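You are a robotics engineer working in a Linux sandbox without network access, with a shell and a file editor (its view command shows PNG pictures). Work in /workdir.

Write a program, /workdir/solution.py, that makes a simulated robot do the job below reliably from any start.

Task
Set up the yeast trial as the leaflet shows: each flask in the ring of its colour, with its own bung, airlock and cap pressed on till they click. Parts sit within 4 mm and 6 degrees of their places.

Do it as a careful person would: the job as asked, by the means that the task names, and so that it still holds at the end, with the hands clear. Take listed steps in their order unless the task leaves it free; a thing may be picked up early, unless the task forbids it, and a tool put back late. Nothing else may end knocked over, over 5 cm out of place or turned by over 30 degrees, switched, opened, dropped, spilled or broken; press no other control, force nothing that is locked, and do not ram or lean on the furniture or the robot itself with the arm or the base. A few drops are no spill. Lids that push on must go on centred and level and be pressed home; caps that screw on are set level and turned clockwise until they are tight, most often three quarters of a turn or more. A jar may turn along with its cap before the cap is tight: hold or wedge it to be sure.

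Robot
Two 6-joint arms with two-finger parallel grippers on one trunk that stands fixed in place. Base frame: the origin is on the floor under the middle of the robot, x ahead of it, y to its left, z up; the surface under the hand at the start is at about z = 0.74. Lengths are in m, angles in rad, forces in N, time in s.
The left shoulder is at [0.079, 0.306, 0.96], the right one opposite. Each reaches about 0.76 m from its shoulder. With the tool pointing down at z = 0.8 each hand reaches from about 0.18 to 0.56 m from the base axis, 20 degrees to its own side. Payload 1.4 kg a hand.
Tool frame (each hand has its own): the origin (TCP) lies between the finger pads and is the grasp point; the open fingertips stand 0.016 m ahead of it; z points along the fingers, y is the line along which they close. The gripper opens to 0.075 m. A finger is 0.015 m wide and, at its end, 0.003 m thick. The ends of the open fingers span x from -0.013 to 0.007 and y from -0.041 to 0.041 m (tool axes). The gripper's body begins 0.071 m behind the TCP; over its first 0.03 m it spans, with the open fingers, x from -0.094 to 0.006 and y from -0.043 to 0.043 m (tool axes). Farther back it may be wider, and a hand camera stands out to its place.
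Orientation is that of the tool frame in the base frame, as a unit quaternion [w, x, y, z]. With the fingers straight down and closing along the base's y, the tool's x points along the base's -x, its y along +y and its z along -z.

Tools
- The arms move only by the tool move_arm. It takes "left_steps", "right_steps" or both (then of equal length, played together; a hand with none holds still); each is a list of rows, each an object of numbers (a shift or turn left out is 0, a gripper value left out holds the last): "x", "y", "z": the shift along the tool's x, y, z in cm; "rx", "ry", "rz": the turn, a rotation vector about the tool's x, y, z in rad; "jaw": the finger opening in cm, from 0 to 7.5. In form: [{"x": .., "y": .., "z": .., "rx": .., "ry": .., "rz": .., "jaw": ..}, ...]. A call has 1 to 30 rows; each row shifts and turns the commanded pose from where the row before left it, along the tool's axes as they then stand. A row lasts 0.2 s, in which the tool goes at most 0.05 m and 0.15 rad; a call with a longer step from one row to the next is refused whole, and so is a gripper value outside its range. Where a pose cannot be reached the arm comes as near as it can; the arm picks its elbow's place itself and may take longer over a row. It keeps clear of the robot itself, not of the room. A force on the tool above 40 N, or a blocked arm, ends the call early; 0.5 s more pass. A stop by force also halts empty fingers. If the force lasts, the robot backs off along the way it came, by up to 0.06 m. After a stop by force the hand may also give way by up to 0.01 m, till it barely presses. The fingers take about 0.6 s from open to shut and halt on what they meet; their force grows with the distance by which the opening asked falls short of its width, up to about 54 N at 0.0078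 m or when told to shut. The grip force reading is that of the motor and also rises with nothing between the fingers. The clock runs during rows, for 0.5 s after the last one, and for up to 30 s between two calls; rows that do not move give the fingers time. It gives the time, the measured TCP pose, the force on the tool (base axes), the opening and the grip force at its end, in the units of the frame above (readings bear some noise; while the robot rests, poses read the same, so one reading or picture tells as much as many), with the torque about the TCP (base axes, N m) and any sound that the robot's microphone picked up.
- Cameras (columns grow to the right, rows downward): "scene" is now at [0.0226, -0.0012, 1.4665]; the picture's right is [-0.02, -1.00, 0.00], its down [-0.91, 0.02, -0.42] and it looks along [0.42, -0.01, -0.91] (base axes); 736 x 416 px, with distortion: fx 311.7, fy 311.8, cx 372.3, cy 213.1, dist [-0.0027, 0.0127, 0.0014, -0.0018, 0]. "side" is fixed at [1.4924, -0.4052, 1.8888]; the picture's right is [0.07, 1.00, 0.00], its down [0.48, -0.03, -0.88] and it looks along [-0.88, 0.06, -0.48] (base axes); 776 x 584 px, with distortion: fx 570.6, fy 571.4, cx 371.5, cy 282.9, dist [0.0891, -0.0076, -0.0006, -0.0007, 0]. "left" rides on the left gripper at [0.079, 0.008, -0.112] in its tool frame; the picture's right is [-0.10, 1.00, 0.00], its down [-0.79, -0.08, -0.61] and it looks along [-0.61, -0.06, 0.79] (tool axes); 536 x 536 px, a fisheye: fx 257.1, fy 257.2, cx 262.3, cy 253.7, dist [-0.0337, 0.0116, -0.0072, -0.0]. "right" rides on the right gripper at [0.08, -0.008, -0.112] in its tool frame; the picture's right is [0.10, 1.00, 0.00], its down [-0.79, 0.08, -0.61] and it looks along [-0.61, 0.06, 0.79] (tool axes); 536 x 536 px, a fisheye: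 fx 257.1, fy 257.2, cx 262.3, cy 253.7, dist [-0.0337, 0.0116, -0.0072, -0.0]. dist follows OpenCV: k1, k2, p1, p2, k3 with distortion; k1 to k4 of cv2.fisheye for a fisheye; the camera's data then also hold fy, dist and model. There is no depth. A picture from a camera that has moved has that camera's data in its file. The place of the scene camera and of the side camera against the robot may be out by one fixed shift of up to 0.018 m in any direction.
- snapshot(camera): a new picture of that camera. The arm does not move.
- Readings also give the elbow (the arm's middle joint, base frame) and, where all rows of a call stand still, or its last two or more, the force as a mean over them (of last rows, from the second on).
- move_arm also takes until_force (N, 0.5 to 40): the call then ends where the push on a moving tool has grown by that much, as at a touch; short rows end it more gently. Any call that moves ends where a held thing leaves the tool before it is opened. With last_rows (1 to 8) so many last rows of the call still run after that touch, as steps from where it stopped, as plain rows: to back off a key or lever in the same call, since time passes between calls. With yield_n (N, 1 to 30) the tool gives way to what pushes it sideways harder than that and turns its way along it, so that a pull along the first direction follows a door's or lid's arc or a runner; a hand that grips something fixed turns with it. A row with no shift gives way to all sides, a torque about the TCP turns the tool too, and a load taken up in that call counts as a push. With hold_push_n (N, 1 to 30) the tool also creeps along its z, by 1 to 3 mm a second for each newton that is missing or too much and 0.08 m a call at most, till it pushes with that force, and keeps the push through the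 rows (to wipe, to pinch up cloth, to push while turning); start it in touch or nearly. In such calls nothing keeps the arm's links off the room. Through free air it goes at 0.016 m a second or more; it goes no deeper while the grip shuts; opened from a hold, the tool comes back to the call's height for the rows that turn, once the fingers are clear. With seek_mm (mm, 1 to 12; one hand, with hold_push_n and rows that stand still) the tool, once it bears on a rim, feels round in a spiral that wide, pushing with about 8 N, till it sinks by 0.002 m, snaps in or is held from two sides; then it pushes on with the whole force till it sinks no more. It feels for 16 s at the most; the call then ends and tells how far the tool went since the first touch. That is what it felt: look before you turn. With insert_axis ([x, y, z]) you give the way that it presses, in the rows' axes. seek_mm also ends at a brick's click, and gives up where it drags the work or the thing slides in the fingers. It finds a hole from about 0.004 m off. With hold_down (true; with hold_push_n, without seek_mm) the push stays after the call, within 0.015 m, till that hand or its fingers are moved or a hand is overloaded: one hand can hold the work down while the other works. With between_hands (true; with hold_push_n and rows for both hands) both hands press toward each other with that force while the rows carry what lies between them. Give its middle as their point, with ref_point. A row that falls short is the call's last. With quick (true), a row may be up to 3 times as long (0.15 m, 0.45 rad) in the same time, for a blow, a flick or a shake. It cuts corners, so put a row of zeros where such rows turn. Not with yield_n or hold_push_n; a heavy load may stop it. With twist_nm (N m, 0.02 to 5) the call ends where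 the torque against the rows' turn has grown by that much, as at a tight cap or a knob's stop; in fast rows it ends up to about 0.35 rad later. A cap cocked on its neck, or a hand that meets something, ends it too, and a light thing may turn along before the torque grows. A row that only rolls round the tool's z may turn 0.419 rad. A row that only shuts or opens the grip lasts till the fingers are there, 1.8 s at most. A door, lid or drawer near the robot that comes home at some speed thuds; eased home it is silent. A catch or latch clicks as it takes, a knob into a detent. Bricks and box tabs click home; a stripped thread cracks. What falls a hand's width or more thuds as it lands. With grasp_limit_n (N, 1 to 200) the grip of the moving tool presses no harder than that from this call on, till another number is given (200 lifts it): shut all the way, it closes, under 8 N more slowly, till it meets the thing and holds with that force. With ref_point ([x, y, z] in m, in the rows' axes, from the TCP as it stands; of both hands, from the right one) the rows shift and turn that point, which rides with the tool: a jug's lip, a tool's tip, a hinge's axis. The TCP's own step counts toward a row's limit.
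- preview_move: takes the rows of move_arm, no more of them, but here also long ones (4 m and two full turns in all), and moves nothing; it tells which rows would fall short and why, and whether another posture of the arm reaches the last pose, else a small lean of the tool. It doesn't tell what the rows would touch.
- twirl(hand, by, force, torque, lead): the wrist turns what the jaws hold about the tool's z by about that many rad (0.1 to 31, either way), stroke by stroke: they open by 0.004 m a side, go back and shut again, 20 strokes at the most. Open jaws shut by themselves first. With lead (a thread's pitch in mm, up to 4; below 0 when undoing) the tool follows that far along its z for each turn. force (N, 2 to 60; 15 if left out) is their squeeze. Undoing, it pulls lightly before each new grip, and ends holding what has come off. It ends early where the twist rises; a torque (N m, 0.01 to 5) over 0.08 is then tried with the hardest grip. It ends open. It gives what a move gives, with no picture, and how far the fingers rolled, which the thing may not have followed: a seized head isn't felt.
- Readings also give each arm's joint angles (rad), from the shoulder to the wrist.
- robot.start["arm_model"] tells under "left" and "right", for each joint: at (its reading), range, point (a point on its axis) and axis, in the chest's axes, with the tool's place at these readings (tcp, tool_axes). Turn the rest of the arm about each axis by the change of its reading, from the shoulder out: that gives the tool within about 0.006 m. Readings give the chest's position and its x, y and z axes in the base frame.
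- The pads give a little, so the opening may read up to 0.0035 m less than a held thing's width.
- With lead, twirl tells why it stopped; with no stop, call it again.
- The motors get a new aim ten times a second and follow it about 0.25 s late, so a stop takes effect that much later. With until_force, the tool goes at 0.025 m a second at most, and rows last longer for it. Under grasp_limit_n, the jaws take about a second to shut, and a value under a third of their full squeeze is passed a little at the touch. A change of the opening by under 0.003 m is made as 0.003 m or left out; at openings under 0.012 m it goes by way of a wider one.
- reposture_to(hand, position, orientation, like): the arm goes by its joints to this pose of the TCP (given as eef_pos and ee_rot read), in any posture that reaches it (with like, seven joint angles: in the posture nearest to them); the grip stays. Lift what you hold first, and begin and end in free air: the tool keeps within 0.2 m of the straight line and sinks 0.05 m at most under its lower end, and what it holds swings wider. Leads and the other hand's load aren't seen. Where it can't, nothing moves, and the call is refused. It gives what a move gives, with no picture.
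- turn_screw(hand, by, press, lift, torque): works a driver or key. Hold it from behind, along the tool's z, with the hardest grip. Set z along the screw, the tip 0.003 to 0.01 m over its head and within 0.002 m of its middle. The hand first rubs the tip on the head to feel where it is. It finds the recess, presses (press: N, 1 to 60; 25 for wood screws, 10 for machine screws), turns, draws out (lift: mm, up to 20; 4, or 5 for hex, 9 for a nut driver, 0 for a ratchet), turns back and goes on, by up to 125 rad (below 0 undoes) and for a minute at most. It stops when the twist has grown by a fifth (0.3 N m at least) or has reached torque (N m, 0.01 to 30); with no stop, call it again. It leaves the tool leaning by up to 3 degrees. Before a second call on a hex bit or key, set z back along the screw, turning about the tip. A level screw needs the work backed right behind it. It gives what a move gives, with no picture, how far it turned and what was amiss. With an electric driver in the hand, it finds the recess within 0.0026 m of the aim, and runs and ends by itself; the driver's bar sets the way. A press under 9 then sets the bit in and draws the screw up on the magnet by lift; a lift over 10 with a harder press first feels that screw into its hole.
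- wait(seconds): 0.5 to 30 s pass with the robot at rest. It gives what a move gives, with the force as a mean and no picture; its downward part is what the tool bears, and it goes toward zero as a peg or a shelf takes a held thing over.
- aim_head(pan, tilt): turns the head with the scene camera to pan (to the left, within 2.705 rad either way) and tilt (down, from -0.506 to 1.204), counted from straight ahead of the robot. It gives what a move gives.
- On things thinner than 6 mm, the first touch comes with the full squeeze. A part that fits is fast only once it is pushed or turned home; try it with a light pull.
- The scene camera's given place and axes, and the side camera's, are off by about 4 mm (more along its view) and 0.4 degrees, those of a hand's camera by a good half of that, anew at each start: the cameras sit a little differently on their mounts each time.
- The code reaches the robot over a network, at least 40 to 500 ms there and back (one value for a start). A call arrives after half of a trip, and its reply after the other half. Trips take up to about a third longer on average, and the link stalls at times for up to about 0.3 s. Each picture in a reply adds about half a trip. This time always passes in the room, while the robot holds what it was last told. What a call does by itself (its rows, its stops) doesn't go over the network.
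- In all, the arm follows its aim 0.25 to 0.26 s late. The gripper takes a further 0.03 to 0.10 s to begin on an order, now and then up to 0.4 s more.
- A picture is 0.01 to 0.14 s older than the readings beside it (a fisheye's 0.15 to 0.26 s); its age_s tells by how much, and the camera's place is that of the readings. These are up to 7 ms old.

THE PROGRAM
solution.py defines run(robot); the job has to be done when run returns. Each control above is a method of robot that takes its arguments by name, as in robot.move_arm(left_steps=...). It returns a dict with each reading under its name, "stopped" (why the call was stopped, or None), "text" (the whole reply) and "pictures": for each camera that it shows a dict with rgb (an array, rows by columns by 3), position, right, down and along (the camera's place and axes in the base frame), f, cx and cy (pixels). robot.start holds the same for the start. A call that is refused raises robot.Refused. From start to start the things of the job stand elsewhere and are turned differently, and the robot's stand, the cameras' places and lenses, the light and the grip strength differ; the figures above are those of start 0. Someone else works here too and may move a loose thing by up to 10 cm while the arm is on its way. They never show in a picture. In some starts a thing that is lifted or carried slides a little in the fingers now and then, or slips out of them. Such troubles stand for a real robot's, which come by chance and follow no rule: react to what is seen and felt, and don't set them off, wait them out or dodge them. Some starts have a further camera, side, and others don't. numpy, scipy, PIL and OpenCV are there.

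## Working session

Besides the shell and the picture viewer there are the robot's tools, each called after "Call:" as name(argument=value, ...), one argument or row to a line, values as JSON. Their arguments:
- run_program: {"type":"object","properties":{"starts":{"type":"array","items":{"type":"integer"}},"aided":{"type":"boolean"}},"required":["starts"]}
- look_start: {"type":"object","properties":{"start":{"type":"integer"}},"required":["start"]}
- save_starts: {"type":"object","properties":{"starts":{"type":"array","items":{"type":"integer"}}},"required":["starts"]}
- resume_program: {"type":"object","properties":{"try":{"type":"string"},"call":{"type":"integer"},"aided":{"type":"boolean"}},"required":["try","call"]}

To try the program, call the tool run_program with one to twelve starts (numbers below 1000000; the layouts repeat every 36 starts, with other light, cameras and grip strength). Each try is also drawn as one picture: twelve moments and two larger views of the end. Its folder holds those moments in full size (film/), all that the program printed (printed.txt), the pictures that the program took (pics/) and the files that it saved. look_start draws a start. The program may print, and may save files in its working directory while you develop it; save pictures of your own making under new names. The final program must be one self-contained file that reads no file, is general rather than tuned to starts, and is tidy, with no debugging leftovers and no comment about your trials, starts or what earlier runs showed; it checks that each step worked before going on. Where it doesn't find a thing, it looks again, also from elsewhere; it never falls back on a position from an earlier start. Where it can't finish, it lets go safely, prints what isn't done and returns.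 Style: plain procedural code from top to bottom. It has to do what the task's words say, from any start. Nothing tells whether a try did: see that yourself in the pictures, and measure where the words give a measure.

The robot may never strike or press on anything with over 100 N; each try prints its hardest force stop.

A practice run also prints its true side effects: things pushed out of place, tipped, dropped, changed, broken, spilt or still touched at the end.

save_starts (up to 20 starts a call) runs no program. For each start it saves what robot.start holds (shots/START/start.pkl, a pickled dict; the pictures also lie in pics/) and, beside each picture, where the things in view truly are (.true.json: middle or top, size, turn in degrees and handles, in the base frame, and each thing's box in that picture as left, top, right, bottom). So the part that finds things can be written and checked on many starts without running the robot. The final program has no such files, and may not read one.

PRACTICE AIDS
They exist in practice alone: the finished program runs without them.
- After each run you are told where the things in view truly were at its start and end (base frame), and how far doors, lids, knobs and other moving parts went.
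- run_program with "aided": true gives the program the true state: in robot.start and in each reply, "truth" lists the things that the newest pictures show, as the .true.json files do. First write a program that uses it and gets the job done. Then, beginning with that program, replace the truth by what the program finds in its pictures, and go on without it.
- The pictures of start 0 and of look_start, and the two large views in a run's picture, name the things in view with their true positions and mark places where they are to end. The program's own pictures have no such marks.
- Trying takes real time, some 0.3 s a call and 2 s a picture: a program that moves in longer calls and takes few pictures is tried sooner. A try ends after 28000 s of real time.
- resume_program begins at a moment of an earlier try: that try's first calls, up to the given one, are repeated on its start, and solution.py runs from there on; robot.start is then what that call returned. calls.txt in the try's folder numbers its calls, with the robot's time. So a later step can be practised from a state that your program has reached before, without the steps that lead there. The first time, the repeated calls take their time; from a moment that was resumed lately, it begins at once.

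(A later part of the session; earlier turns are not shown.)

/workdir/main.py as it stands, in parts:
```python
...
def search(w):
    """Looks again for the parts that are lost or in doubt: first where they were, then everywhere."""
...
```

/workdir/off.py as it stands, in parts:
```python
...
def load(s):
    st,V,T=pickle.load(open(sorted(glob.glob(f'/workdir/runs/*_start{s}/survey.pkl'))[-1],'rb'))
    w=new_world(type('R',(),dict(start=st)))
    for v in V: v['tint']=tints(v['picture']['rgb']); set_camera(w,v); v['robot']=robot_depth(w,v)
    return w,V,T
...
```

Call:
run_program(
  starts=[59,60,61,62,63,64,65,66,67,68,69,70],
  aided=false,
)

```text
start 59: the program ran to its end; ended at 1115 s after 698 calls; force stops 0; side effects: none; picture: runs/027_start59/film.png
truly, at the start (base frame, m): flask carrier middle [0.471, -0.007, 0.755], turned -163.0 degrees; trial flask middle [0.57, 0.349, 0.809], turned 121.0 degrees; trial flask middle [0.469, 0.187, 0.809], turned -101.0 degrees; trial flask middle [0.463, 0.363, 0.809], turned -99.0 degrees; bored bung middle [0.574, 0.241, 0.765], turned -48.0 degrees; airlock middle [0.444, -0.299, 0.765], turned -45.0 degrees; dust cap middle [0.61, -0.318, 0.757], turned 46.0 degrees; bored bung middle [0.579, 0.162, 0.765], turned 142.0 degrees; airlock middle [0.403, -0.423, 0.765], turned -141.0 degrees; dust cap middle [0.458, -0.441, 0.757], turned -175.0 degrees; bored bung middle [0.354, 0.326, 0.765], turned 151.0 degrees; airlock middle [0.406, -0.293, 0.765], turned 123.0 degrees; dust cap middle [0.503, -0.286, 0.757], turned 82.0 degrees; parts board middle [0.469, 0.279, 0.746], turned -99.0 degrees; parts board middle [0.481, -0.375, 0.759], turned -97.0 degrees; filter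 sheet middle [0.525, -0.787, 0.81], turned -90.0 degrees
truly, at the end (base frame, m): flask carrier middle [0.471, -0.008, 0.755], turned -163.0 degrees; trial flask middle [0.562, 0.016, 0.814], turned 71.0 degrees; trial flask middle [0.474, -0.011, 0.814], turned -149.0 degrees; trial flask middle [0.386, -0.037, 0.814], turned -178.0 degrees; bored bung middle [0.562, 0.016, 0.872], turned -58.0 degrees; airlock middle [0.562, 0.016, 0.907], turned -78.0 degrees; dust cap middle [0.562, 0.016, 0.946], turned 85.0 degrees; bored bung middle [0.474, -0.011, 0.872], turned -179.0 degrees; airlock middle [0.474, -0.011, 0.907], turned 96.0 degrees; dust cap middle [0.474, -0.011, 0.946], turned -86.0 degrees; bored bung middle [0.386, -0.037, 0.872], turned 111.0 degrees; airlock middle [0.386, -0.037, 0.907], turned 51.0 degrees; dust cap middle [0.386, -0.037, 0.946], turned -169.0 degrees; parts board middle [0.481, -0.375, 0.759], turned -97.0 degrees; parts board middle [0.469, 0.279, 0.746], turned -99.0 degrees
All three flasks are set up.

start 60: the program ran to its end; ended at 1106 s after 708 calls; force stops 0; side effects: none; picture: runs/027_start60/film.png
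truly, at the start (base frame, m): flask carrier middle [0.417, -0.08, 0.755], turned 17.0 degrees; trial flask middle [0.542, 0.212, 0.809], turned 103.0 degrees; trial flask middle [0.413, 0.098, 0.809], turned -92.0 degrees; trial flask middle [0.418, 0.262, 0.809], turned -92.0 degrees; bored bung middle [0.32, 0.292, 0.765], turned 128.0 degrees; airlock middle [0.301, -0.519, 0.765], turned -75.0 degrees; dust cap middle [0.3, -0.314, 0.757], turned -51.0 degrees; bored bung middle [0.575, 0.121, 0.765], turned -174.0 degrees; airlock middle [0.468, -0.273, 0.762], turned 12.0 degrees; dust cap middle [0.422, -0.463, 0.757], turned -177.0 degrees; bored bung middle [0.309, 0.108, 0.765], turned 164.0 degrees; airlock middle [0.429, -0.346, 0.765], turned -1.0 degrees; dust cap middle [0.555, -0.361, 0.757], turned -43.0 degrees; parts board middle [0.425, -0.421, 0.759], turned -95.0 degrees; parts board middle [0.435, 0.18, 0.746], turned -92.0 degrees
truly, at the end (base frame, m): flask carrier middle [0.418, -0.08, 0.755], turned 17.0 degrees; trial flask middle [0.331, -0.104, 0.814], turned 53.0 degrees; trial flask middle [0.419, -0.077, 0.814], turned -83.0 degrees; trial flask middle [0.506, -0.05, 0.814], turned -162.0 degrees; bored bung middle [0.33, -0.104, 0.872], turned -2.0 degrees; airlock middle [0.33, -0.104, 0.907], turned -101.0 degrees; dust cap middle [0.33, -0.104, 0.946], turned 0.0 degrees; bored bung middle [0.419, -0.077, 0.872], turned 96.0 degrees; airlock middle [0.419, -0.077, 0.907], turned -71.0 degrees; dust cap middle [0.419, -0.077, 0.946], turned -146.0 degrees; bored bung middle [0.507, -0.05, 0.872], turned 143.0 degrees; airlock middle [0.507, -0.05, 0.907], turned -91.0 degrees; dust cap middle [0.507, -0.05, 0.946],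 turned -32.0 degrees; parts board middle [0.425, -0.421, 0.759], turned -95.0 degrees; parts board middle [0.435, 0.18, 0.746], turned -92.0 degrees
All three flasks are set up.

start 61: the program ran to its end; ended at 1051 s after 719 calls; force stops 0; side effects: none; picture: runs/027_start61/film.png
truly, at the start (base frame, m): flask carrier middle [0.399, -0.087, 0.755], turned -17.0 degrees; trial flask middle [0.517, 0.412, 0.809], turned 161.0 degrees; trial flask middle [0.432, 0.257, 0.809], turned -89.0 degrees; trial flask middle [0.413, 0.353, 0.809], turned 87.0 degrees; bored bung middle [0.311, 0.276, 0.765], turned -15.0 degrees; airlock middle [0.516, -0.491, 0.765], turned -61.0 degrees; dust cap middle [0.384, -0.43, 0.757], turned 82.0 degrees; bored bung middle [0.424, 0.43, 0.765], turned 60.0 degrees; airlock middle [0.544, -0.268, 0.765], turned 164.0 degrees; dust cap middle [0.395, -0.365, 0.757], turned -10.0 degrees; bored bung middle [0.556, 0.273, 0.765], turned -96.0 degrees; airlock middle [0.478, -0.328, 0.771], turned 90.0 degrees; dust cap middle [0.544, -0.372, 0.757], turned -138.0 degrees; parts board middle [0.45, 0.339, 0.746], turned -89.0 degrees; parts board middle [0.414, -0.37, 0.759], turned -96.0 degrees
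truly, at the end (base frame, m): flask carrier middle [0.399, -0.087, 0.755], turned -17.0 degrees; trial flask middle [0.313, -0.059, 0.814], turned 90.0 degrees; trial flask middle [0.402, -0.084, 0.814], turned -169.0 degrees; trial flask middle [0.49, -0.111, 0.814], turned 77.0 degrees; bored bung middle [0.313, -0.059, 0.872], turned -134.0 degrees; airlock middle [0.313, -0.059, 0.907], turned 124.0 degrees; dust cap middle [0.313, -0.059, 0.946], turned 152.0 degrees; bored bung middle [0.402, -0.084, 0.872], turned -49.0 degrees; airlock middle [0.402, -0.084, 0.907], turned 45.0 degrees; dust cap middle [0.402, -0.084, 0.946], turned -39.0 degrees; bored bung middle [0.49, -0.111, 0.872], turned -166.0 degrees; airlock middle [0.49, -0.111, 0.907], turned -95.0 degrees; dust cap middle [0.49, -0.111, 0.946], turned -79.0 degrees; parts board middle [0.414, -0.367, 0.759], turned -96.0 degrees; parts board middle [0.45, 0.339, 0.746], turned -89.0 degrees
All three flasks are set up.

start 62: the program ran to its end; ended at 1075 s after 728 calls; force stops 0; side effects: none; picture: runs/027_start62/film.png
truly, at the start (base frame, m): flask carrier middle [0.43, 0.12, 0.755], turned 52.0 degrees; trial flask middle [0.535, 0.375, 0.809], turned 28.0 degrees; trial flask middle [0.553, 0.524, 0.809], turned 78.0 degrees; trial flask middle [0.46, 0.542, 0.809], turned 4.0 degrees; bored bung middle [0.336, 0.38, 0.765], turned -89.0 degrees; airlock middle [0.466, -0.181, 0.765], turned 33.0 degrees; dust cap middle [0.401, -0.285, 0.757], turned 59.0 degrees; bored bung middle [0.266, 0.52, 0.756], turned -14.0 degrees; airlock middle [0.333, -0.231, 0.765], turned -60.0 degrees; dust cap middle [0.399, -0.157, 0.757], turned 2.0 degrees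; bored bung middle [0.342, 0.432, 0.765], turned 6.0 degrees; airlock middle [0.523, -0.295, 0.798], turned -106.0 degrees; dust cap middle [0.46, -0.094, 0.757], turned 88.0 degrees; parts board middle [0.44, 0.456, 0.746], turned -89.0 degrees; parts board middle [0.443, -0.203, 0.759], turned -91.0 degrees
truly, at the end (base frame, m): flask carrier middle [0.431, 0.12, 0.755], turned 52.0 degrees; trial flask middle [0.373, 0.05, 0.814], turned 10.0 degrees; trial flask middle [0.43, 0.122, 0.814], turned 56.0 degrees; trial flask middle [0.487, 0.195, 0.814], turned -4.0 degrees; bored bung middle [0.373, 0.05, 0.872], turned -89.0 degrees; airlock middle [0.373, 0.05, 0.907], turned -134.0 degrees; dust cap middle [0.373, 0.05, 0.946], turned 38.0 degrees; bored bung middle [0.429, 0.122, 0.872], turned -27.0 degrees; airlock middle [0.429, 0.122, 0.907], turned 169.0 degrees; dust cap middle [0.429, 0.122, 0.946], turned 62.0 degrees; bored bung middle [0.487, 0.195, 0.872], turned -93.0 degrees; airlock middle [0.487, 0.195, 0.907], turned -53.0 degrees; dust cap middle [0.487, 0.195, 0.946], turned 177.0 degrees; parts board middle [0.44, 0.456, 0.746], turned -89.0 degrees; filter sheet middle [0.475, -0.637, 0.81], turned -90.0 degrees; filter sheet middle [0.475, -0.675, 0.81], turned -90.0 degrees
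All three flasks are set up.

start 63: the program ran to its end; ended at 1040 s after 698 calls; force stops 0; side effects: none; picture: runs/027_start63/film.png
truly, at the start (base frame, m): flask carrier middle [0.407, 0.031, 0.755], turned -106.0 degrees; trial flask middle [0.524, 0.301, 0.809], turned 3.0 degrees; trial flask middle [0.432, 0.267, 0.809], turned -90.0 degrees; trial flask middle [0.429, 0.412, 0.809], turned -102.0 degrees; bored bung middle [0.348, 0.406, 0.765], turned -50.0 degrees; airlock middle [0.344, -0.182, 0.765], turned -103.0 degrees; dust cap middle [0.596, -0.342, 0.757], turned 83.0 degrees; bored bung middle [0.573, 0.427, 0.765], turned 82.0 degrees; airlock middle [0.591, -0.068, 0.756], turned -58.0 degrees; dust cap middle [0.368, -0.388, 0.757], turned -110.0 degrees; bored bung middle [0.341, 0.32, 0.765], turned -70.0 degrees; airlock middle [0.505, -0.532, 0.756], turned -116.0 degrees; dust cap middle [0.489, -0.373, 0.757], turned -88.0 degrees; parts board middle [0.452, 0.349, 0.746], turned -90.0 degrees; parts board middle [0.485, -0.287, 0.759], turned -90.0 degrees
truly, at the end (base frame, m): flask carrier middle [0.407, 0.031, 0.755], turned -106.0 degrees; trial flask middle [0.435, 0.119, 0.814], turned -66.0 degrees; trial flask middle [0.411, 0.031, 0.814], turned -179.0 degrees; trial flask middle [0.387, -0.058, 0.814], turned 158.0 degrees; bored bung middle [0.436, 0.118, 0.872], turned -66.0 degrees; airlock middle [0.436, 0.118, 0.907], turned -135.0 degrees; dust cap middle [0.436, 0.118, 0.946], turned 130.0 degrees; bored bung middle [0.411, 0.031, 0.872], turned 91.0 degrees; airlock middle [0.411, 0.031, 0.907], turned -109.0 degrees; dust cap middle [0.411, 0.031, 0.946], turned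 30.0 degrees; bored bung middle [0.388, -0.058, 0.872], turned -50.0 degrees; airlock middle [0.388, -0.058, 0.907], turned -116.0 degrees; dust cap middle [0.388, -0.058, 0.946], turned -18.0 degrees; parts board middle [0.452, 0.349, 0.746], turned -90.0 degrees; parts board middle [0.485, -0.287, 0.759], turned -90.0 degrees
All three flasks are set up.

start 64: the program ran to its end; ended at 1228 s after 801 calls; force stops 0; side effects: none; picture: runs/027_start64/film.png
truly, at the start (base frame, m): flask carrier middle [0.527, -0.047, 0.755], turned -178.0 degrees; trial flask middle [0.639, 0.329, 0.809], turned -134.0 degrees; trial flask middle [0.481, 0.152, 0.809], turned 5.0 degrees; trial flask middle [0.529, 0.257, 0.809], turned 14.0 degrees; bored bung middle [0.679, 0.188, 0.765], turned 70.0 degrees; airlock middle [0.675, -0.345, 0.769], turned -103.0 degrees; dust cap middle [0.411, -0.366, 0.757], turned -16.0 degrees; bored bung middle [0.408, 0.179, 0.765], turned -93.0 degrees; airlock middle [0.522, -0.376, 0.765], turned 138.0 degrees; dust cap middle [0.41, -0.271, 0.757], turned -49.0 degrees; bored bung middle [0.336, 0.249, 0.755], turned 136.0 degrees; airlock middle [0.433, -0.526, 0.757], turned 15.0 degrees; dust cap middle [0.526, -0.288, 0.757], turned 87.0 degrees; parts board middle [0.519, -0.362, 0.759], turned -95.0 degrees; parts board middle [0.537, 0.246, 0.746], turned -89.0 degrees
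truly, at the end (base frame, m): flask carrier middle [0.528, -0.047, 0.755], turned -178.0 degrees; trial flask middle [0.621, -0.047, 0.814], turned -146.0 degrees; trial flask middle [0.529, -0.051, 0.814], turned -43.0 degrees; trial flask middle [0.437, -0.054, 0.814], turned -36.0 degrees; bored bung middle [0.621, -0.047, 0.872], turned 19.0 degrees; airlock middle [0.621, -0.047, 0.907], turned -129.0 degrees; dust cap middle [0.621, -0.047, 0.946], turned -6.0 degrees; bored bung middle [0.53, -0.051, 0.872], turned -28.0 degrees; airlock middle [0.53, -0.051, 0.907], turned -113.0 degrees; dust cap middle [0.53, -0.051, 0.946], turned 40.0 degrees; bored bung middle [0.438, -0.053, 0.872], turned -132.0 degrees; airlock middle [0.438, -0.053, 0.907], turned 129.0 degrees; dust cap middle [0.438, -0.053, 0.946], turned 109.0 degrees; parts board middle [0.519, -0.362, 0.759], turned -95.0 degrees; parts board middle [0.537, 0.246, 0.746], turned -89.0 degrees
Trying again: the red bung did not click
All three flasks are set up.

start 65: the program ran to its end; ended at 1352 s after 771 calls; force stops 0; side effects: none; picture: runs/027_start65/film.png
truly, at the start (base frame, m): flask carrier middle [0.507, 0.039, 0.755], turned -107.0 degrees; trial flask middle [0.582, 0.382, 0.809], turned -88.0 degrees; trial flask middle [0.521, 0.286, 0.809], turned 20.0 degrees; trial flask middle [0.445, 0.471, 0.809], turned -81.0 degrees; bored bung middle [0.378, 0.343, 0.765], turned 44.0 degrees; airlock middle [0.516, -0.26, 0.765], turned 7.0 degrees; dust cap middle [0.655, -0.283, 0.757], turned 114.0 degrees; bored bung middle [0.567, 0.47, 0.765], turned -47.0 degrees; airlock middle [0.424, -0.479, 0.756], turned 117.0 degrees; dust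 cap middle [0.422, -0.287, 0.757], turned -44.0 degrees; bored bung middle [0.653, 0.4, 0.765], turned 157.0 degrees; airlock middle [0.536, -0.177, 0.765], turned -29.0 degrees; dust cap middle [0.651, -0.362, 0.757], turned -140.0 degrees; parts board middle [0.522, -0.288, 0.759], turned -92.0 degrees; parts board middle [0.512, 0.379, 0.746], turned -88.0 degrees
truly, at the end (base frame, m): flask carrier middle [0.507, 0.039, 0.755], turned -107.0 degrees; trial flask middle [0.539, 0.125, 0.814], turned -118.0 degrees; trial flask middle [0.511, 0.038, 0.814], turned -59.0 degrees; trial flask middle [0.485, -0.05, 0.814], turned 178.0 degrees; bored bung middle [0.539, 0.126, 0.872], turned 22.0 degrees; airlock middle [0.539, 0.126, 0.907], turned 171.0 degrees; dust cap middle [0.539, 0.126, 0.946], turned -175.0 degrees; bored bung middle [0.511, 0.037, 0.872], turned -97.0 degrees; airlock middle [0.511, 0.037, 0.907], turned -12.0 degrees; dust cap middle [0.511, 0.037, 0.946], turned -83.0 degrees; bored bung middle [0.485, -0.05, 0.872], turned 165.0 degrees; airlock middle [0.485, -0.05, 0.907], turned 170.0 degrees; dust cap middle [0.485, -0.05, 0.946], turned -160.0 degrees; parts board middle [0.512, 0.379, 0.746], turned -88.0 degrees; parts board middle [0.522, -0.288, 0.759], turned -92.0 degrees
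Trying again: the grip does not reach
All three flasks are set up.

start 66: the program ran to its end; ended at 1081 s after 774 calls; force stops 0; side effects: none; picture: runs/027_start66/film.png
truly, at the start (base frame, m): flask carrier middle [0.458, 0.013, 0.755], turned 153.0 degrees; trial flask middle [0.548, 0.258, 0.809], turned 131.0 degrees; trial flask middle [0.449, 0.259, 0.809], turned -93.0 degrees; trial flask middle [0.457, 0.423, 0.809], turned -93.0 degrees; bored bung middle [0.338, 0.236, 0.765], turned 117.0 degrees; airlock middle [0.441, -0.244, 0.765], turned -87.0 degrees; dust cap middle [0.451, -0.278, 0.757], turned 13.0 degrees; bored bung middle [0.536, 0.41, 0.765], turned 112.0 degrees; airlock middle [0.578, -0.31, 0.765], turned 12.0 degrees; dust cap middle [0.595, -0.213, 0.757], turned 67.0 degrees; bored bung middle [0.351, 0.332, 0.765], turned 2.0 degrees; airlock middle [0.599, -0.406, 0.765], turned 41.0 degrees; dust cap middle [0.376, -0.348, 0.757], turned -111.0 degrees; parts board middle [0.473, 0.34, 0.746], turned -93.0 degrees; parts board middle [0.482, -0.334, 0.759], turned -81.0 degrees; filter sheet middle [0.525, -0.737, 0.81], turned -90.0 degrees
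truly, at the end (base frame, m): flask carrier middle [0.459, 0.013, 0.755], turned 153.0 degrees; trial flask middle [0.541, -0.031, 0.814], turned 121.0 degrees; trial flask middle [0.457, 0.01, 0.814], turned -94.0 degrees; trial flask middle [0.376, 0.051, 0.814], turned -144.0 degrees; bored bung middle [0.541, -0.031, 0.872], turned 138.0 degrees; airlock middle [0.541, -0.031, 0.907], turned 34.0 degrees; dust cap middle [0.541, -0.031, 0.946], turned 6.0 degrees; bored bung middle [0.456, 0.01, 0.872], turned 63.0 degrees; airlock middle [0.456, 0.01, 0.907], turned 97.0 degrees; dust cap middle [0.456, 0.01, 0.946], turned 107.0 degrees; bored bung middle [0.376, 0.051, 0.872], turned -40.0 degrees; airlock middle [0.376, 0.051, 0.907], turned 111.0 degrees; dust cap middle [0.376, 0.051, 0.946], turned -71.0 degrees; parts board middle [0.473, 0.34, 0.746], turned -93.0 degrees; parts board middle [0.482, -0.334, 0.759], turned -81.0 degrees; filter sheet middle [0.525, -0.737, 0.81], turned -90.0 degrees
Trying again: the yellow bung is not where it was
All three flasks are set up.

start 67: the program ran to its end; ended at 1063 s after 732 calls; force stops 0; side effects: none; picture: runs/027_start67/film.png
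truly, at the start (base frame, m): flask carrier middle [0.488, 0.094, 0.755], turned -87.0 degrees; trial flask middle [0.56, 0.444, 0.809], turned 108.0 degrees; trial flask middle [0.434, 0.319, 0.809], turned -94.0 degrees; trial flask middle [0.417, 0.472, 0.809], turned 139.0 degrees; bored bung middle [0.34, 0.379, 0.765], turned 113.0 degrees; airlock middle [0.593, -0.344, 0.765], turned 158.0 degrees; dust cap middle [0.429, -0.335, 0.757], turned 77.0 degrees; bored bung middle [0.52, 0.339, 0.765], turned -159.0 degrees; airlock middle [0.492, -0.221, 0.765], turned -105.0 degrees; dust cap middle [0.37, -0.367, 0.757], turned 100.0 degrees; bored bung middle [0.577, 0.352, 0.765], turned -180.0 degrees; airlock middle [0.51, -0.338, 0.765], turned 160.0 degrees; dust cap middle [0.611, -0.254, 0.757], turned 92.0 degrees; parts board middle [0.459, 0.399, 0.746], turned -94.0 degrees; parts board middle [0.495, -0.271, 0.759], turned -91.0 degrees
truly, at the end (base frame, m): flask carrier middle [0.489, 0.094, 0.755], turned -87.0 degrees; trial flask middle [0.488, 0.186, 0.814], turned 47.0 degrees; trial flask middle [0.493, 0.095, 0.814], turned -173.0 degrees; trial flask middle [0.499, 0.002, 0.814], turned 50.0 degrees; bored bung middle [0.488, 0.186, 0.872], turned 91.0 degrees; airlock middle [0.488, 0.186, 0.907], turned 38.0 degrees; dust cap middle [0.488, 0.186, 0.946], turned 110.0 degrees; bored bung middle [0.494, 0.095, 0.872], turned -160.0 degrees; airlock middle [0.494, 0.095, 0.907], turned -120.0 degrees; dust cap middle [0.494, 0.095, 0.946], turned 109.0 degrees; bored bung middle [0.499, 0.002, 0.872], turned -169.0 degrees; airlock middle [0.499, 0.002, 0.907], turned -71.0 degrees; dust cap middle [0.499, 0.002, 0.946], turned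 102.0 degrees; parts board middle [0.459, 0.399, 0.746], turned -94.0 degrees; filter sheet middle [0.525, -0.687, 0.81], turned -90.0 degrees; parts board middle [0.495, -0.271, 0.759], turned -91.0 degrees
Trying again: the red cap is not where it was
All three flasks are set up.

start 68: the program ran to its end; ended at 1051 s after 723 calls; force stops 0; side effects: none; picture: runs/027_start68/film.png
truly, at the start (base frame, m): flask carrier middle [0.415, -0.077, 0.755], turned -19.0 degrees; trial flask middle [0.52, 0.32, 0.809], turned 180.0 degrees; trial flask middle [0.405, 0.192, 0.809], turned -97.0 degrees; trial flask middle [0.426, 0.355, 0.809], turned -97.0 degrees; bored bung middle [0.322, 0.209, 0.765], turned -97.0 degrees; airlock middle [0.338, -0.35, 0.765], turned 13.0 degrees; dust cap middle [0.367, -0.413, 0.757], turned 108.0 degrees; bored bung middle [0.311, 0.463, 0.756], turned -1.0 degrees; airlock middle [0.276, -0.381, 0.769], turned 10.0 degrees; dust cap middle [0.426, -0.34, 0.757], turned -128.0 degrees; bored bung middle [0.485, 0.243, 0.765], turned 148.0 degrees; airlock middle [0.327, -0.283, 0.765], turned 85.0 degrees; dust cap middle [0.548, -0.315, 0.757], turned -47.0 degrees; parts board middle [0.434, -0.351, 0.759], turned -91.0 degrees; parts board middle [0.435, 0.271, 0.746], turned -97.0 degrees; white wine taster middle [0.44, 0.287, 0.559], turned -90.0 degrees
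truly, at the end (base frame, m): flask carrier middle [0.416, -0.077, 0.755], turned -19.0 degrees; trial flask middle [0.331, -0.044, 0.814], turned 129.0 degrees; trial flask middle [0.417, -0.075, 0.814], turned -176.0 degrees; trial flask middle [0.504, -0.107, 0.814], turned 174.0 degrees; bored bung middle [0.331, -0.043, 0.872], turned 163.0 degrees; airlock middle [0.331, -0.043, 0.907], turned -115.0 degrees; dust cap middle [0.331, -0.043, 0.946], turned -111.0 degrees; bored bung middle [0.417, -0.075, 0.872], turned 3.0 degrees; airlock middle [0.417, -0.075, 0.907], turned -134.0 degrees; dust cap middle [0.417, -0.075, 0.946], turned -98.0 degrees; bored bung middle [0.505, -0.107, 0.872], turned 178.0 degrees; airlock middle [0.505, -0.107, 0.907], turned -89.0 degrees; dust cap middle [0.505, -0.107, 0.946], turned -28.0 degrees; parts board middle [0.434, -0.351, 0.759], turned -91.0 degrees; parts board middle [0.435, 0.271, 0.746], turned -97.0 degrees
Trying again: the hand met something
All three flasks are set up.

start 69: the program ran to its end; ended at 1057 s after 708 calls; force stops 0; side effects: none; picture: runs/027_start69/film.png
truly, at the start (base frame, m): flask carrier middle [0.32, -0.054, 0.755], turned 123.0 degrees; trial flask middle [0.468, 0.325, 0.809], turned 50.0 degrees; trial flask middle [0.39, 0.204, 0.809], turned 101.0 degrees; trial flask middle [0.367, 0.33, 0.809], turned -92.0 degrees; bored bung middle [0.257, 0.181, 0.765], turned -81.0 degrees; airlock middle [0.51, -0.307, 0.765], turned -135.0 degrees; dust cap middle [0.302, -0.288, 0.757], turned 63.0 degrees; bored bung middle [0.282, 0.363, 0.765], turned 53.0 degrees; airlock middle [0.488, -0.464, 0.765], turned 118.0 degrees; dust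 cap middle [0.261, -0.499, 0.757], turned 99.0 degrees; bored bung middle [0.242, 0.25, 0.765], turned 161.0 degrees; airlock middle [0.233, -0.405, 0.765], turned -68.0 degrees; dust cap middle [0.318, -0.359, 0.757], turned 119.0 degrees; parts board middle [0.384, 0.248, 0.746], turned -92.0 degrees; parts board middle [0.373, -0.393, 0.759], turned -87.0 degrees
truly, at the end (base frame, m): flask carrier middle [0.321, -0.054, 0.755], turned 123.0 degrees; trial flask middle [0.368, -0.134, 0.814], turned 28.0 degrees; trial flask middle [0.32, -0.056, 0.814], turned 22.0 degrees; trial flask middle [0.269, 0.02, 0.814], turned -132.0 degrees; bored bung middle [0.368, -0.134, 0.872], turned -134.0 degrees; airlock middle [0.368, -0.134, 0.907], turned -106.0 degrees; dust cap middle [0.368, -0.134, 0.946], turned -176.0 degrees; bored bung middle [0.32, -0.057, 0.872], turned -86.0 degrees; airlock middle [0.32, -0.057, 0.907], turned -91.0 degrees; dust cap middle [0.32, -0.057, 0.946], turned -51.0 degrees; bored bung middle [0.269, 0.02, 0.872], turned -150.0 degrees; airlock middle [0.269, 0.02, 0.907], turned 151.0 degrees; dust cap middle [0.269, 0.02, 0.946], turned -91.0 degrees; parts board middle [0.373, -0.393, 0.759], turned -87.0 degrees; parts board middle [0.384, 0.248, 0.746], turned -92.0 degrees
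All three flasks are set up.

start 70: the program ran to its end; ended at 1046 s after 718 calls; force stops 0; side effects: none; picture: runs/027_start70/film.png
truly, at the start (base frame, m): flask carrier middle [0.498, 0.03, 0.755], turned -39.0 degrees; trial flask middle [0.624, 0.394, 0.809], turned 71.0 degrees; trial flask middle [0.633, 0.283, 0.809], turned 128.0 degrees; trial flask middle [0.496, 0.44, 0.809], turned -91.0 degrees; bored bung middle [0.407, 0.461, 0.765], turned 22.0 degrees; airlock middle [0.51, -0.361, 0.765], turned 73.0 degrees; dust cap middle [0.442, -0.175, 0.757], turned 126.0 degrees; bored bung middle [0.544, 0.258, 0.765], turned -111.0 degrees; airlock middle [0.378, -0.217, 0.765], turned 54.0 degrees; dust cap middle [0.636, -0.372, 0.757], turned -68.0 degrees; bored bung middle [0.491, 0.368, 0.765], turned -11.0 degrees; airlock middle [0.621, -0.244, 0.766], turned -30.0 degrees; dust cap middle [0.401, -0.316, 0.757], turned 81.0 degrees; parts board middle [0.515, 0.358, 0.746], turned -91.0 degrees; parts board middle [0.511, -0.283, 0.759], turned -89.0 degrees
truly, at the end (base frame, m): flask carrier middle [0.499, 0.03, 0.755], turned -39.0 degrees; trial flask middle [0.431, 0.09, 0.814], turned 60.0 degrees; trial flask middle [0.501, 0.031, 0.814], turned 107.0 degrees; trial flask middle [0.573, -0.027, 0.814], turned -160.0 degrees; bored bung middle [0.431, 0.09, 0.872], turned -58.0 degrees; airlock middle [0.431, 0.09, 0.907], turned 16.0 degrees; dust cap middle [0.431, 0.09, 0.946], turned 126.0 degrees; bored bung middle [0.502, 0.031, 0.872], turned -82.0 degrees; airlock middle [0.502, 0.031, 0.907], turned 115.0 degrees; dust cap middle [0.502, 0.031, 0.946], turned 3.0 degrees; bored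 bung middle [0.573, -0.027, 0.872], turned -111.0 degrees; airlock middle [0.573, -0.027, 0.907], turned -88.0 degrees; dust cap middle [0.573, -0.027, 0.946], turned 43.0 degrees; parts board middle [0.515, 0.358, 0.746], turned -91.0 degrees; parts board middle [0.511, -0.283, 0.759], turned -89.0 degrees
All three flasks are set up.
```

```bash
cd /workdir; ls runs/027_start67 runs/027_start67/film; python - <<'E'
import json,glob
for f in sorted(glob.glob('/workdir/shots/*/pics/*scene.true.json'))[:1]:
    T=json.load(open(f)); T=T if isinstance(T,list) else T['things']
    for t in T:
        if 'carrier' in t['name'] or 'flask' in t['name']: print(t)
E
```

```text
runs/027_start67:
calls.txt
film
film.png
pics
printed.txt
solution.py

runs/027_start67/film:
00_0s.png
01_34s.png
02_96s.png
03_123s.png
04_178s.png
05_249s.png
06_348s.png
07_483s.png
08_676s.png
09_791s.png
10_931s.png
11_1063s.png
{'name': 'flask carrier', 'centre': [0.359, 0.01, 0.755], 'size': [0.28, 0.11, 0.03], 'yaw': -57.0, 'tilt': 0, 'foot_top_z': [0.74, 0.77], 'box': [307, 171, 421, 259]}
{'name': 'trial flask', 'centre': [0.489, 0.365, 0.809], 'size': [0.072, 0.072, 0.12], 'yaw': 149.0, 'tilt': 0, 'foot_top_z': [0.749, 0.869], 'box': [207, 139, 247, 183]}
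{'name': 'trial flask', 'centre': [0.471, 0.234, 0.809], 'size': [0.072, 0.072, 0.12], 'yaw': 74.0, 'tilt': 0, 'foot_top_z': [0.749, 0.869], 'box': [261, 144, 295, 188]}
{'name': 'trial flask', 'centre': [0.367, 0.405, 0.809], 'size': [0.072, 0.072, 0.12], 'yaw': -87.0, 'tilt': 0, 'foot_top_z': [0.749, 0.869], 'box': [178, 183, 225, 226]}
```

View /workdir/runs/027_start67/film.png

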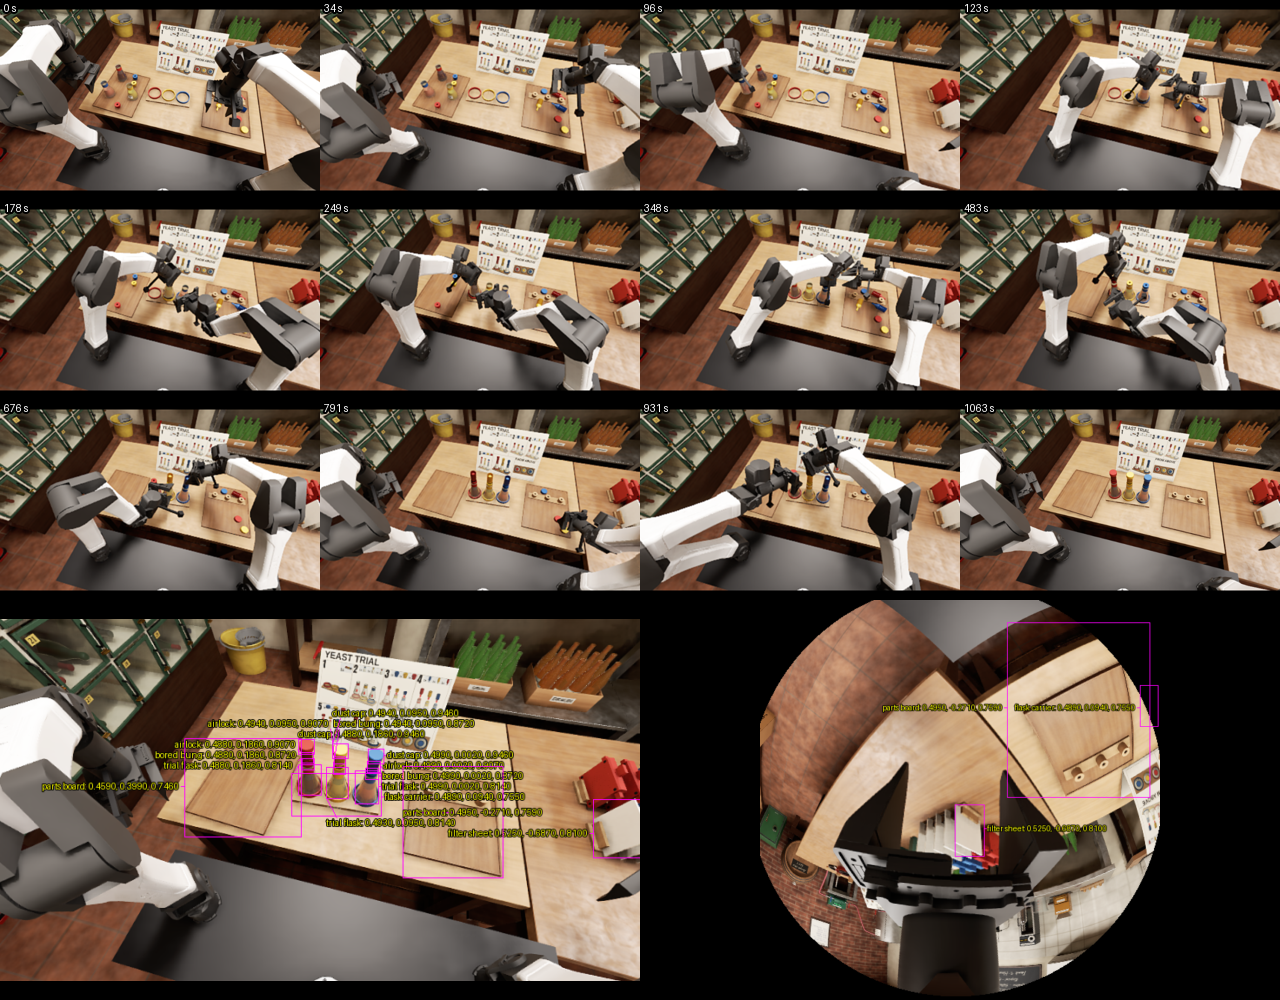

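```bash
cd /workdir; cp solution.py /tmp/solution_027.py; python - <<'E'
import numpy as np
D={59:(.471,-.008,-163,.562,.016,.474,-.011,.386,-.037),60:(.418,-.08,17,.331,-.104,.419,-.077,.506,-.05),61:(.399,-.087,-17,.313,-.059,.402,-.084,.49,-.111),
62:(.431,.12,52,.373,.05,.43,.122,.487,.195),63:(.407,.031,-106,.435,.119,.411,.031,.387,-.058),64:(.528,-.047,-178,.621,-.047,.529,-.051,.437,-.054),
65:(.507,.039,-107,.539,.125,.511,.038,.485,-.05),66:(.459,.013,153,.541,-.031,.457,.01,.376,.051),67:(.489,.094,-87,.488,.186,.493,.095,.499,.002),
68:(.416,-.077,-19,.331,-.044,.417,-.075,.504,-.107),69:(.321,-.054,123,.368,-.134,.32,-.056,.269,.02),70:(.499,.03,-39,.431,.09,.501,.031,.573,-.027)}
A=[]
for s,d in D.items():
    a=np.radians(d[2]); R=np.array([[np.cos(a),-np.sin(a)],[np.sin(a),np.cos(a)]]); A.append((np.reshape(d[3:],(3,2))-d[:2])@R*1000)
A=np.array(A); print(A.mean(0).round(1)); print(np.linalg.norm(A-[[-92,3],[0,3],[92,3]],axis=2).round(1).T)
E
cat runs/027_start68/printed.txt; grep -c . runs/027_start68/calls.txt; head -3 runs/027_start68/calls.txt | cut -c1-250; grep -il "thud\|left the tool" runs/027_*/calls.txt
```

```text
[[-91.8   3.3]
 [  0.    3.2]
 [ 92.    3.4]]
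[[2.1 1.9 2.1 1.2 0.5 1.  2.5 1.5 0.8 1.  1.3 1.6]
 [2.1 1.9 2.1 1.4 1.4 1.3 1.1 0.7 1.3 0.8 1.6 1.3]
 [2.2 0.9 2.1 1.8 2.5 1.2 2.  1.1 2.2 2.9 1.6 1.6]]
Trying again: the hand met something
All three flasks are set up.
723
1 2.4 s move_arm
2 4.5 s move_arm
3 4.6 s snapshot
```

```bash
cd /workdir && python - <<'E'
import glob,re
n=0
for d in sorted(glob.glob('/workdir/runs/0[12]*_start*')):
    try: L=open(d+'/log.txt').read().split('\n')
    except Exception: continue
    if not any(l.startswith('==') for l in L): continue
    n+=1; cur=''
    for i,l in enumerate(L):
        if l.startswith('=='): cur=l[:34]
        if 'left the tool' in l or ('thud' in l):
            nxt=[x for x in L[i+1:i+60] if x.startswith('  look') and re.search(r'\(\[',x)][:1]
            print(d[14:],cur,'|',l.split()[0],'SLIP' if 'left the' in l else '','thud' if 'thud' in l else '', nxt[0][nxt[0].rfind('(['):] if nxt else '')
print(n)
E
```

```text
011_start2 == flask left 0.21132637916226968  | #56 SLIP  
011_start2 == bung left 0.3668408343243237 [a | #159  thud 
011_start2 == bung left 0.3668408343243237 [a | #160  thud 
017_start2 == red flask left gam 45 cost 0.3  | #58 SLIP thud ([0.6, 0.468, 0.809], 0)
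017_start2 == red flask left gam 45 cost 0.4  | #90 SLIP  ([0.597, 0.469, 0.809], 0)
020_start3 == blue airlock right gam 68 cost  | #493 SLIP  ([0.54, -0.117, 0.767], 94)
020_start7 == yellow airlock right gam -52 co | #629 SLIP  ([0.34, -0.224, 0.765], 91)
023_start0 == red flask left gam 30 cost 0.2  | #156 SLIP  ([0.483, 0.364, 0.809], 0)
023_start1 == yellow flask left gam 35 cost 0 | #111 SLIP  ([0.478, 0.329, 0.809], 0)
023_start19 == blue flask left gam 45 cost 0.3 | #57 SLIP  ([0.507, 0.241, 0.809], 0)
023_start19 == blue airlock right gam 90 cost  | #509  thud ([0.47, -0.25, 0.756], 91)
023_start20 == yellow flask left gam 45 cost 0 | #127 SLIP  ([0.558, 0.254, 0.809], 0)
023_start20 == yellow flask left gam 55 cost 0 | #161 SLIP  ([0.563, 0.205, 0.811], 4)
026_start49 == blue airlock left gam -45 cost  | #592 SLIP  ([0.421, -0.223, 0.765], 91)
026_start58 == yellow airlock right gam -65 co | #380 SLIP  ([0.604, -0.306, 0.765], 91)
72
```

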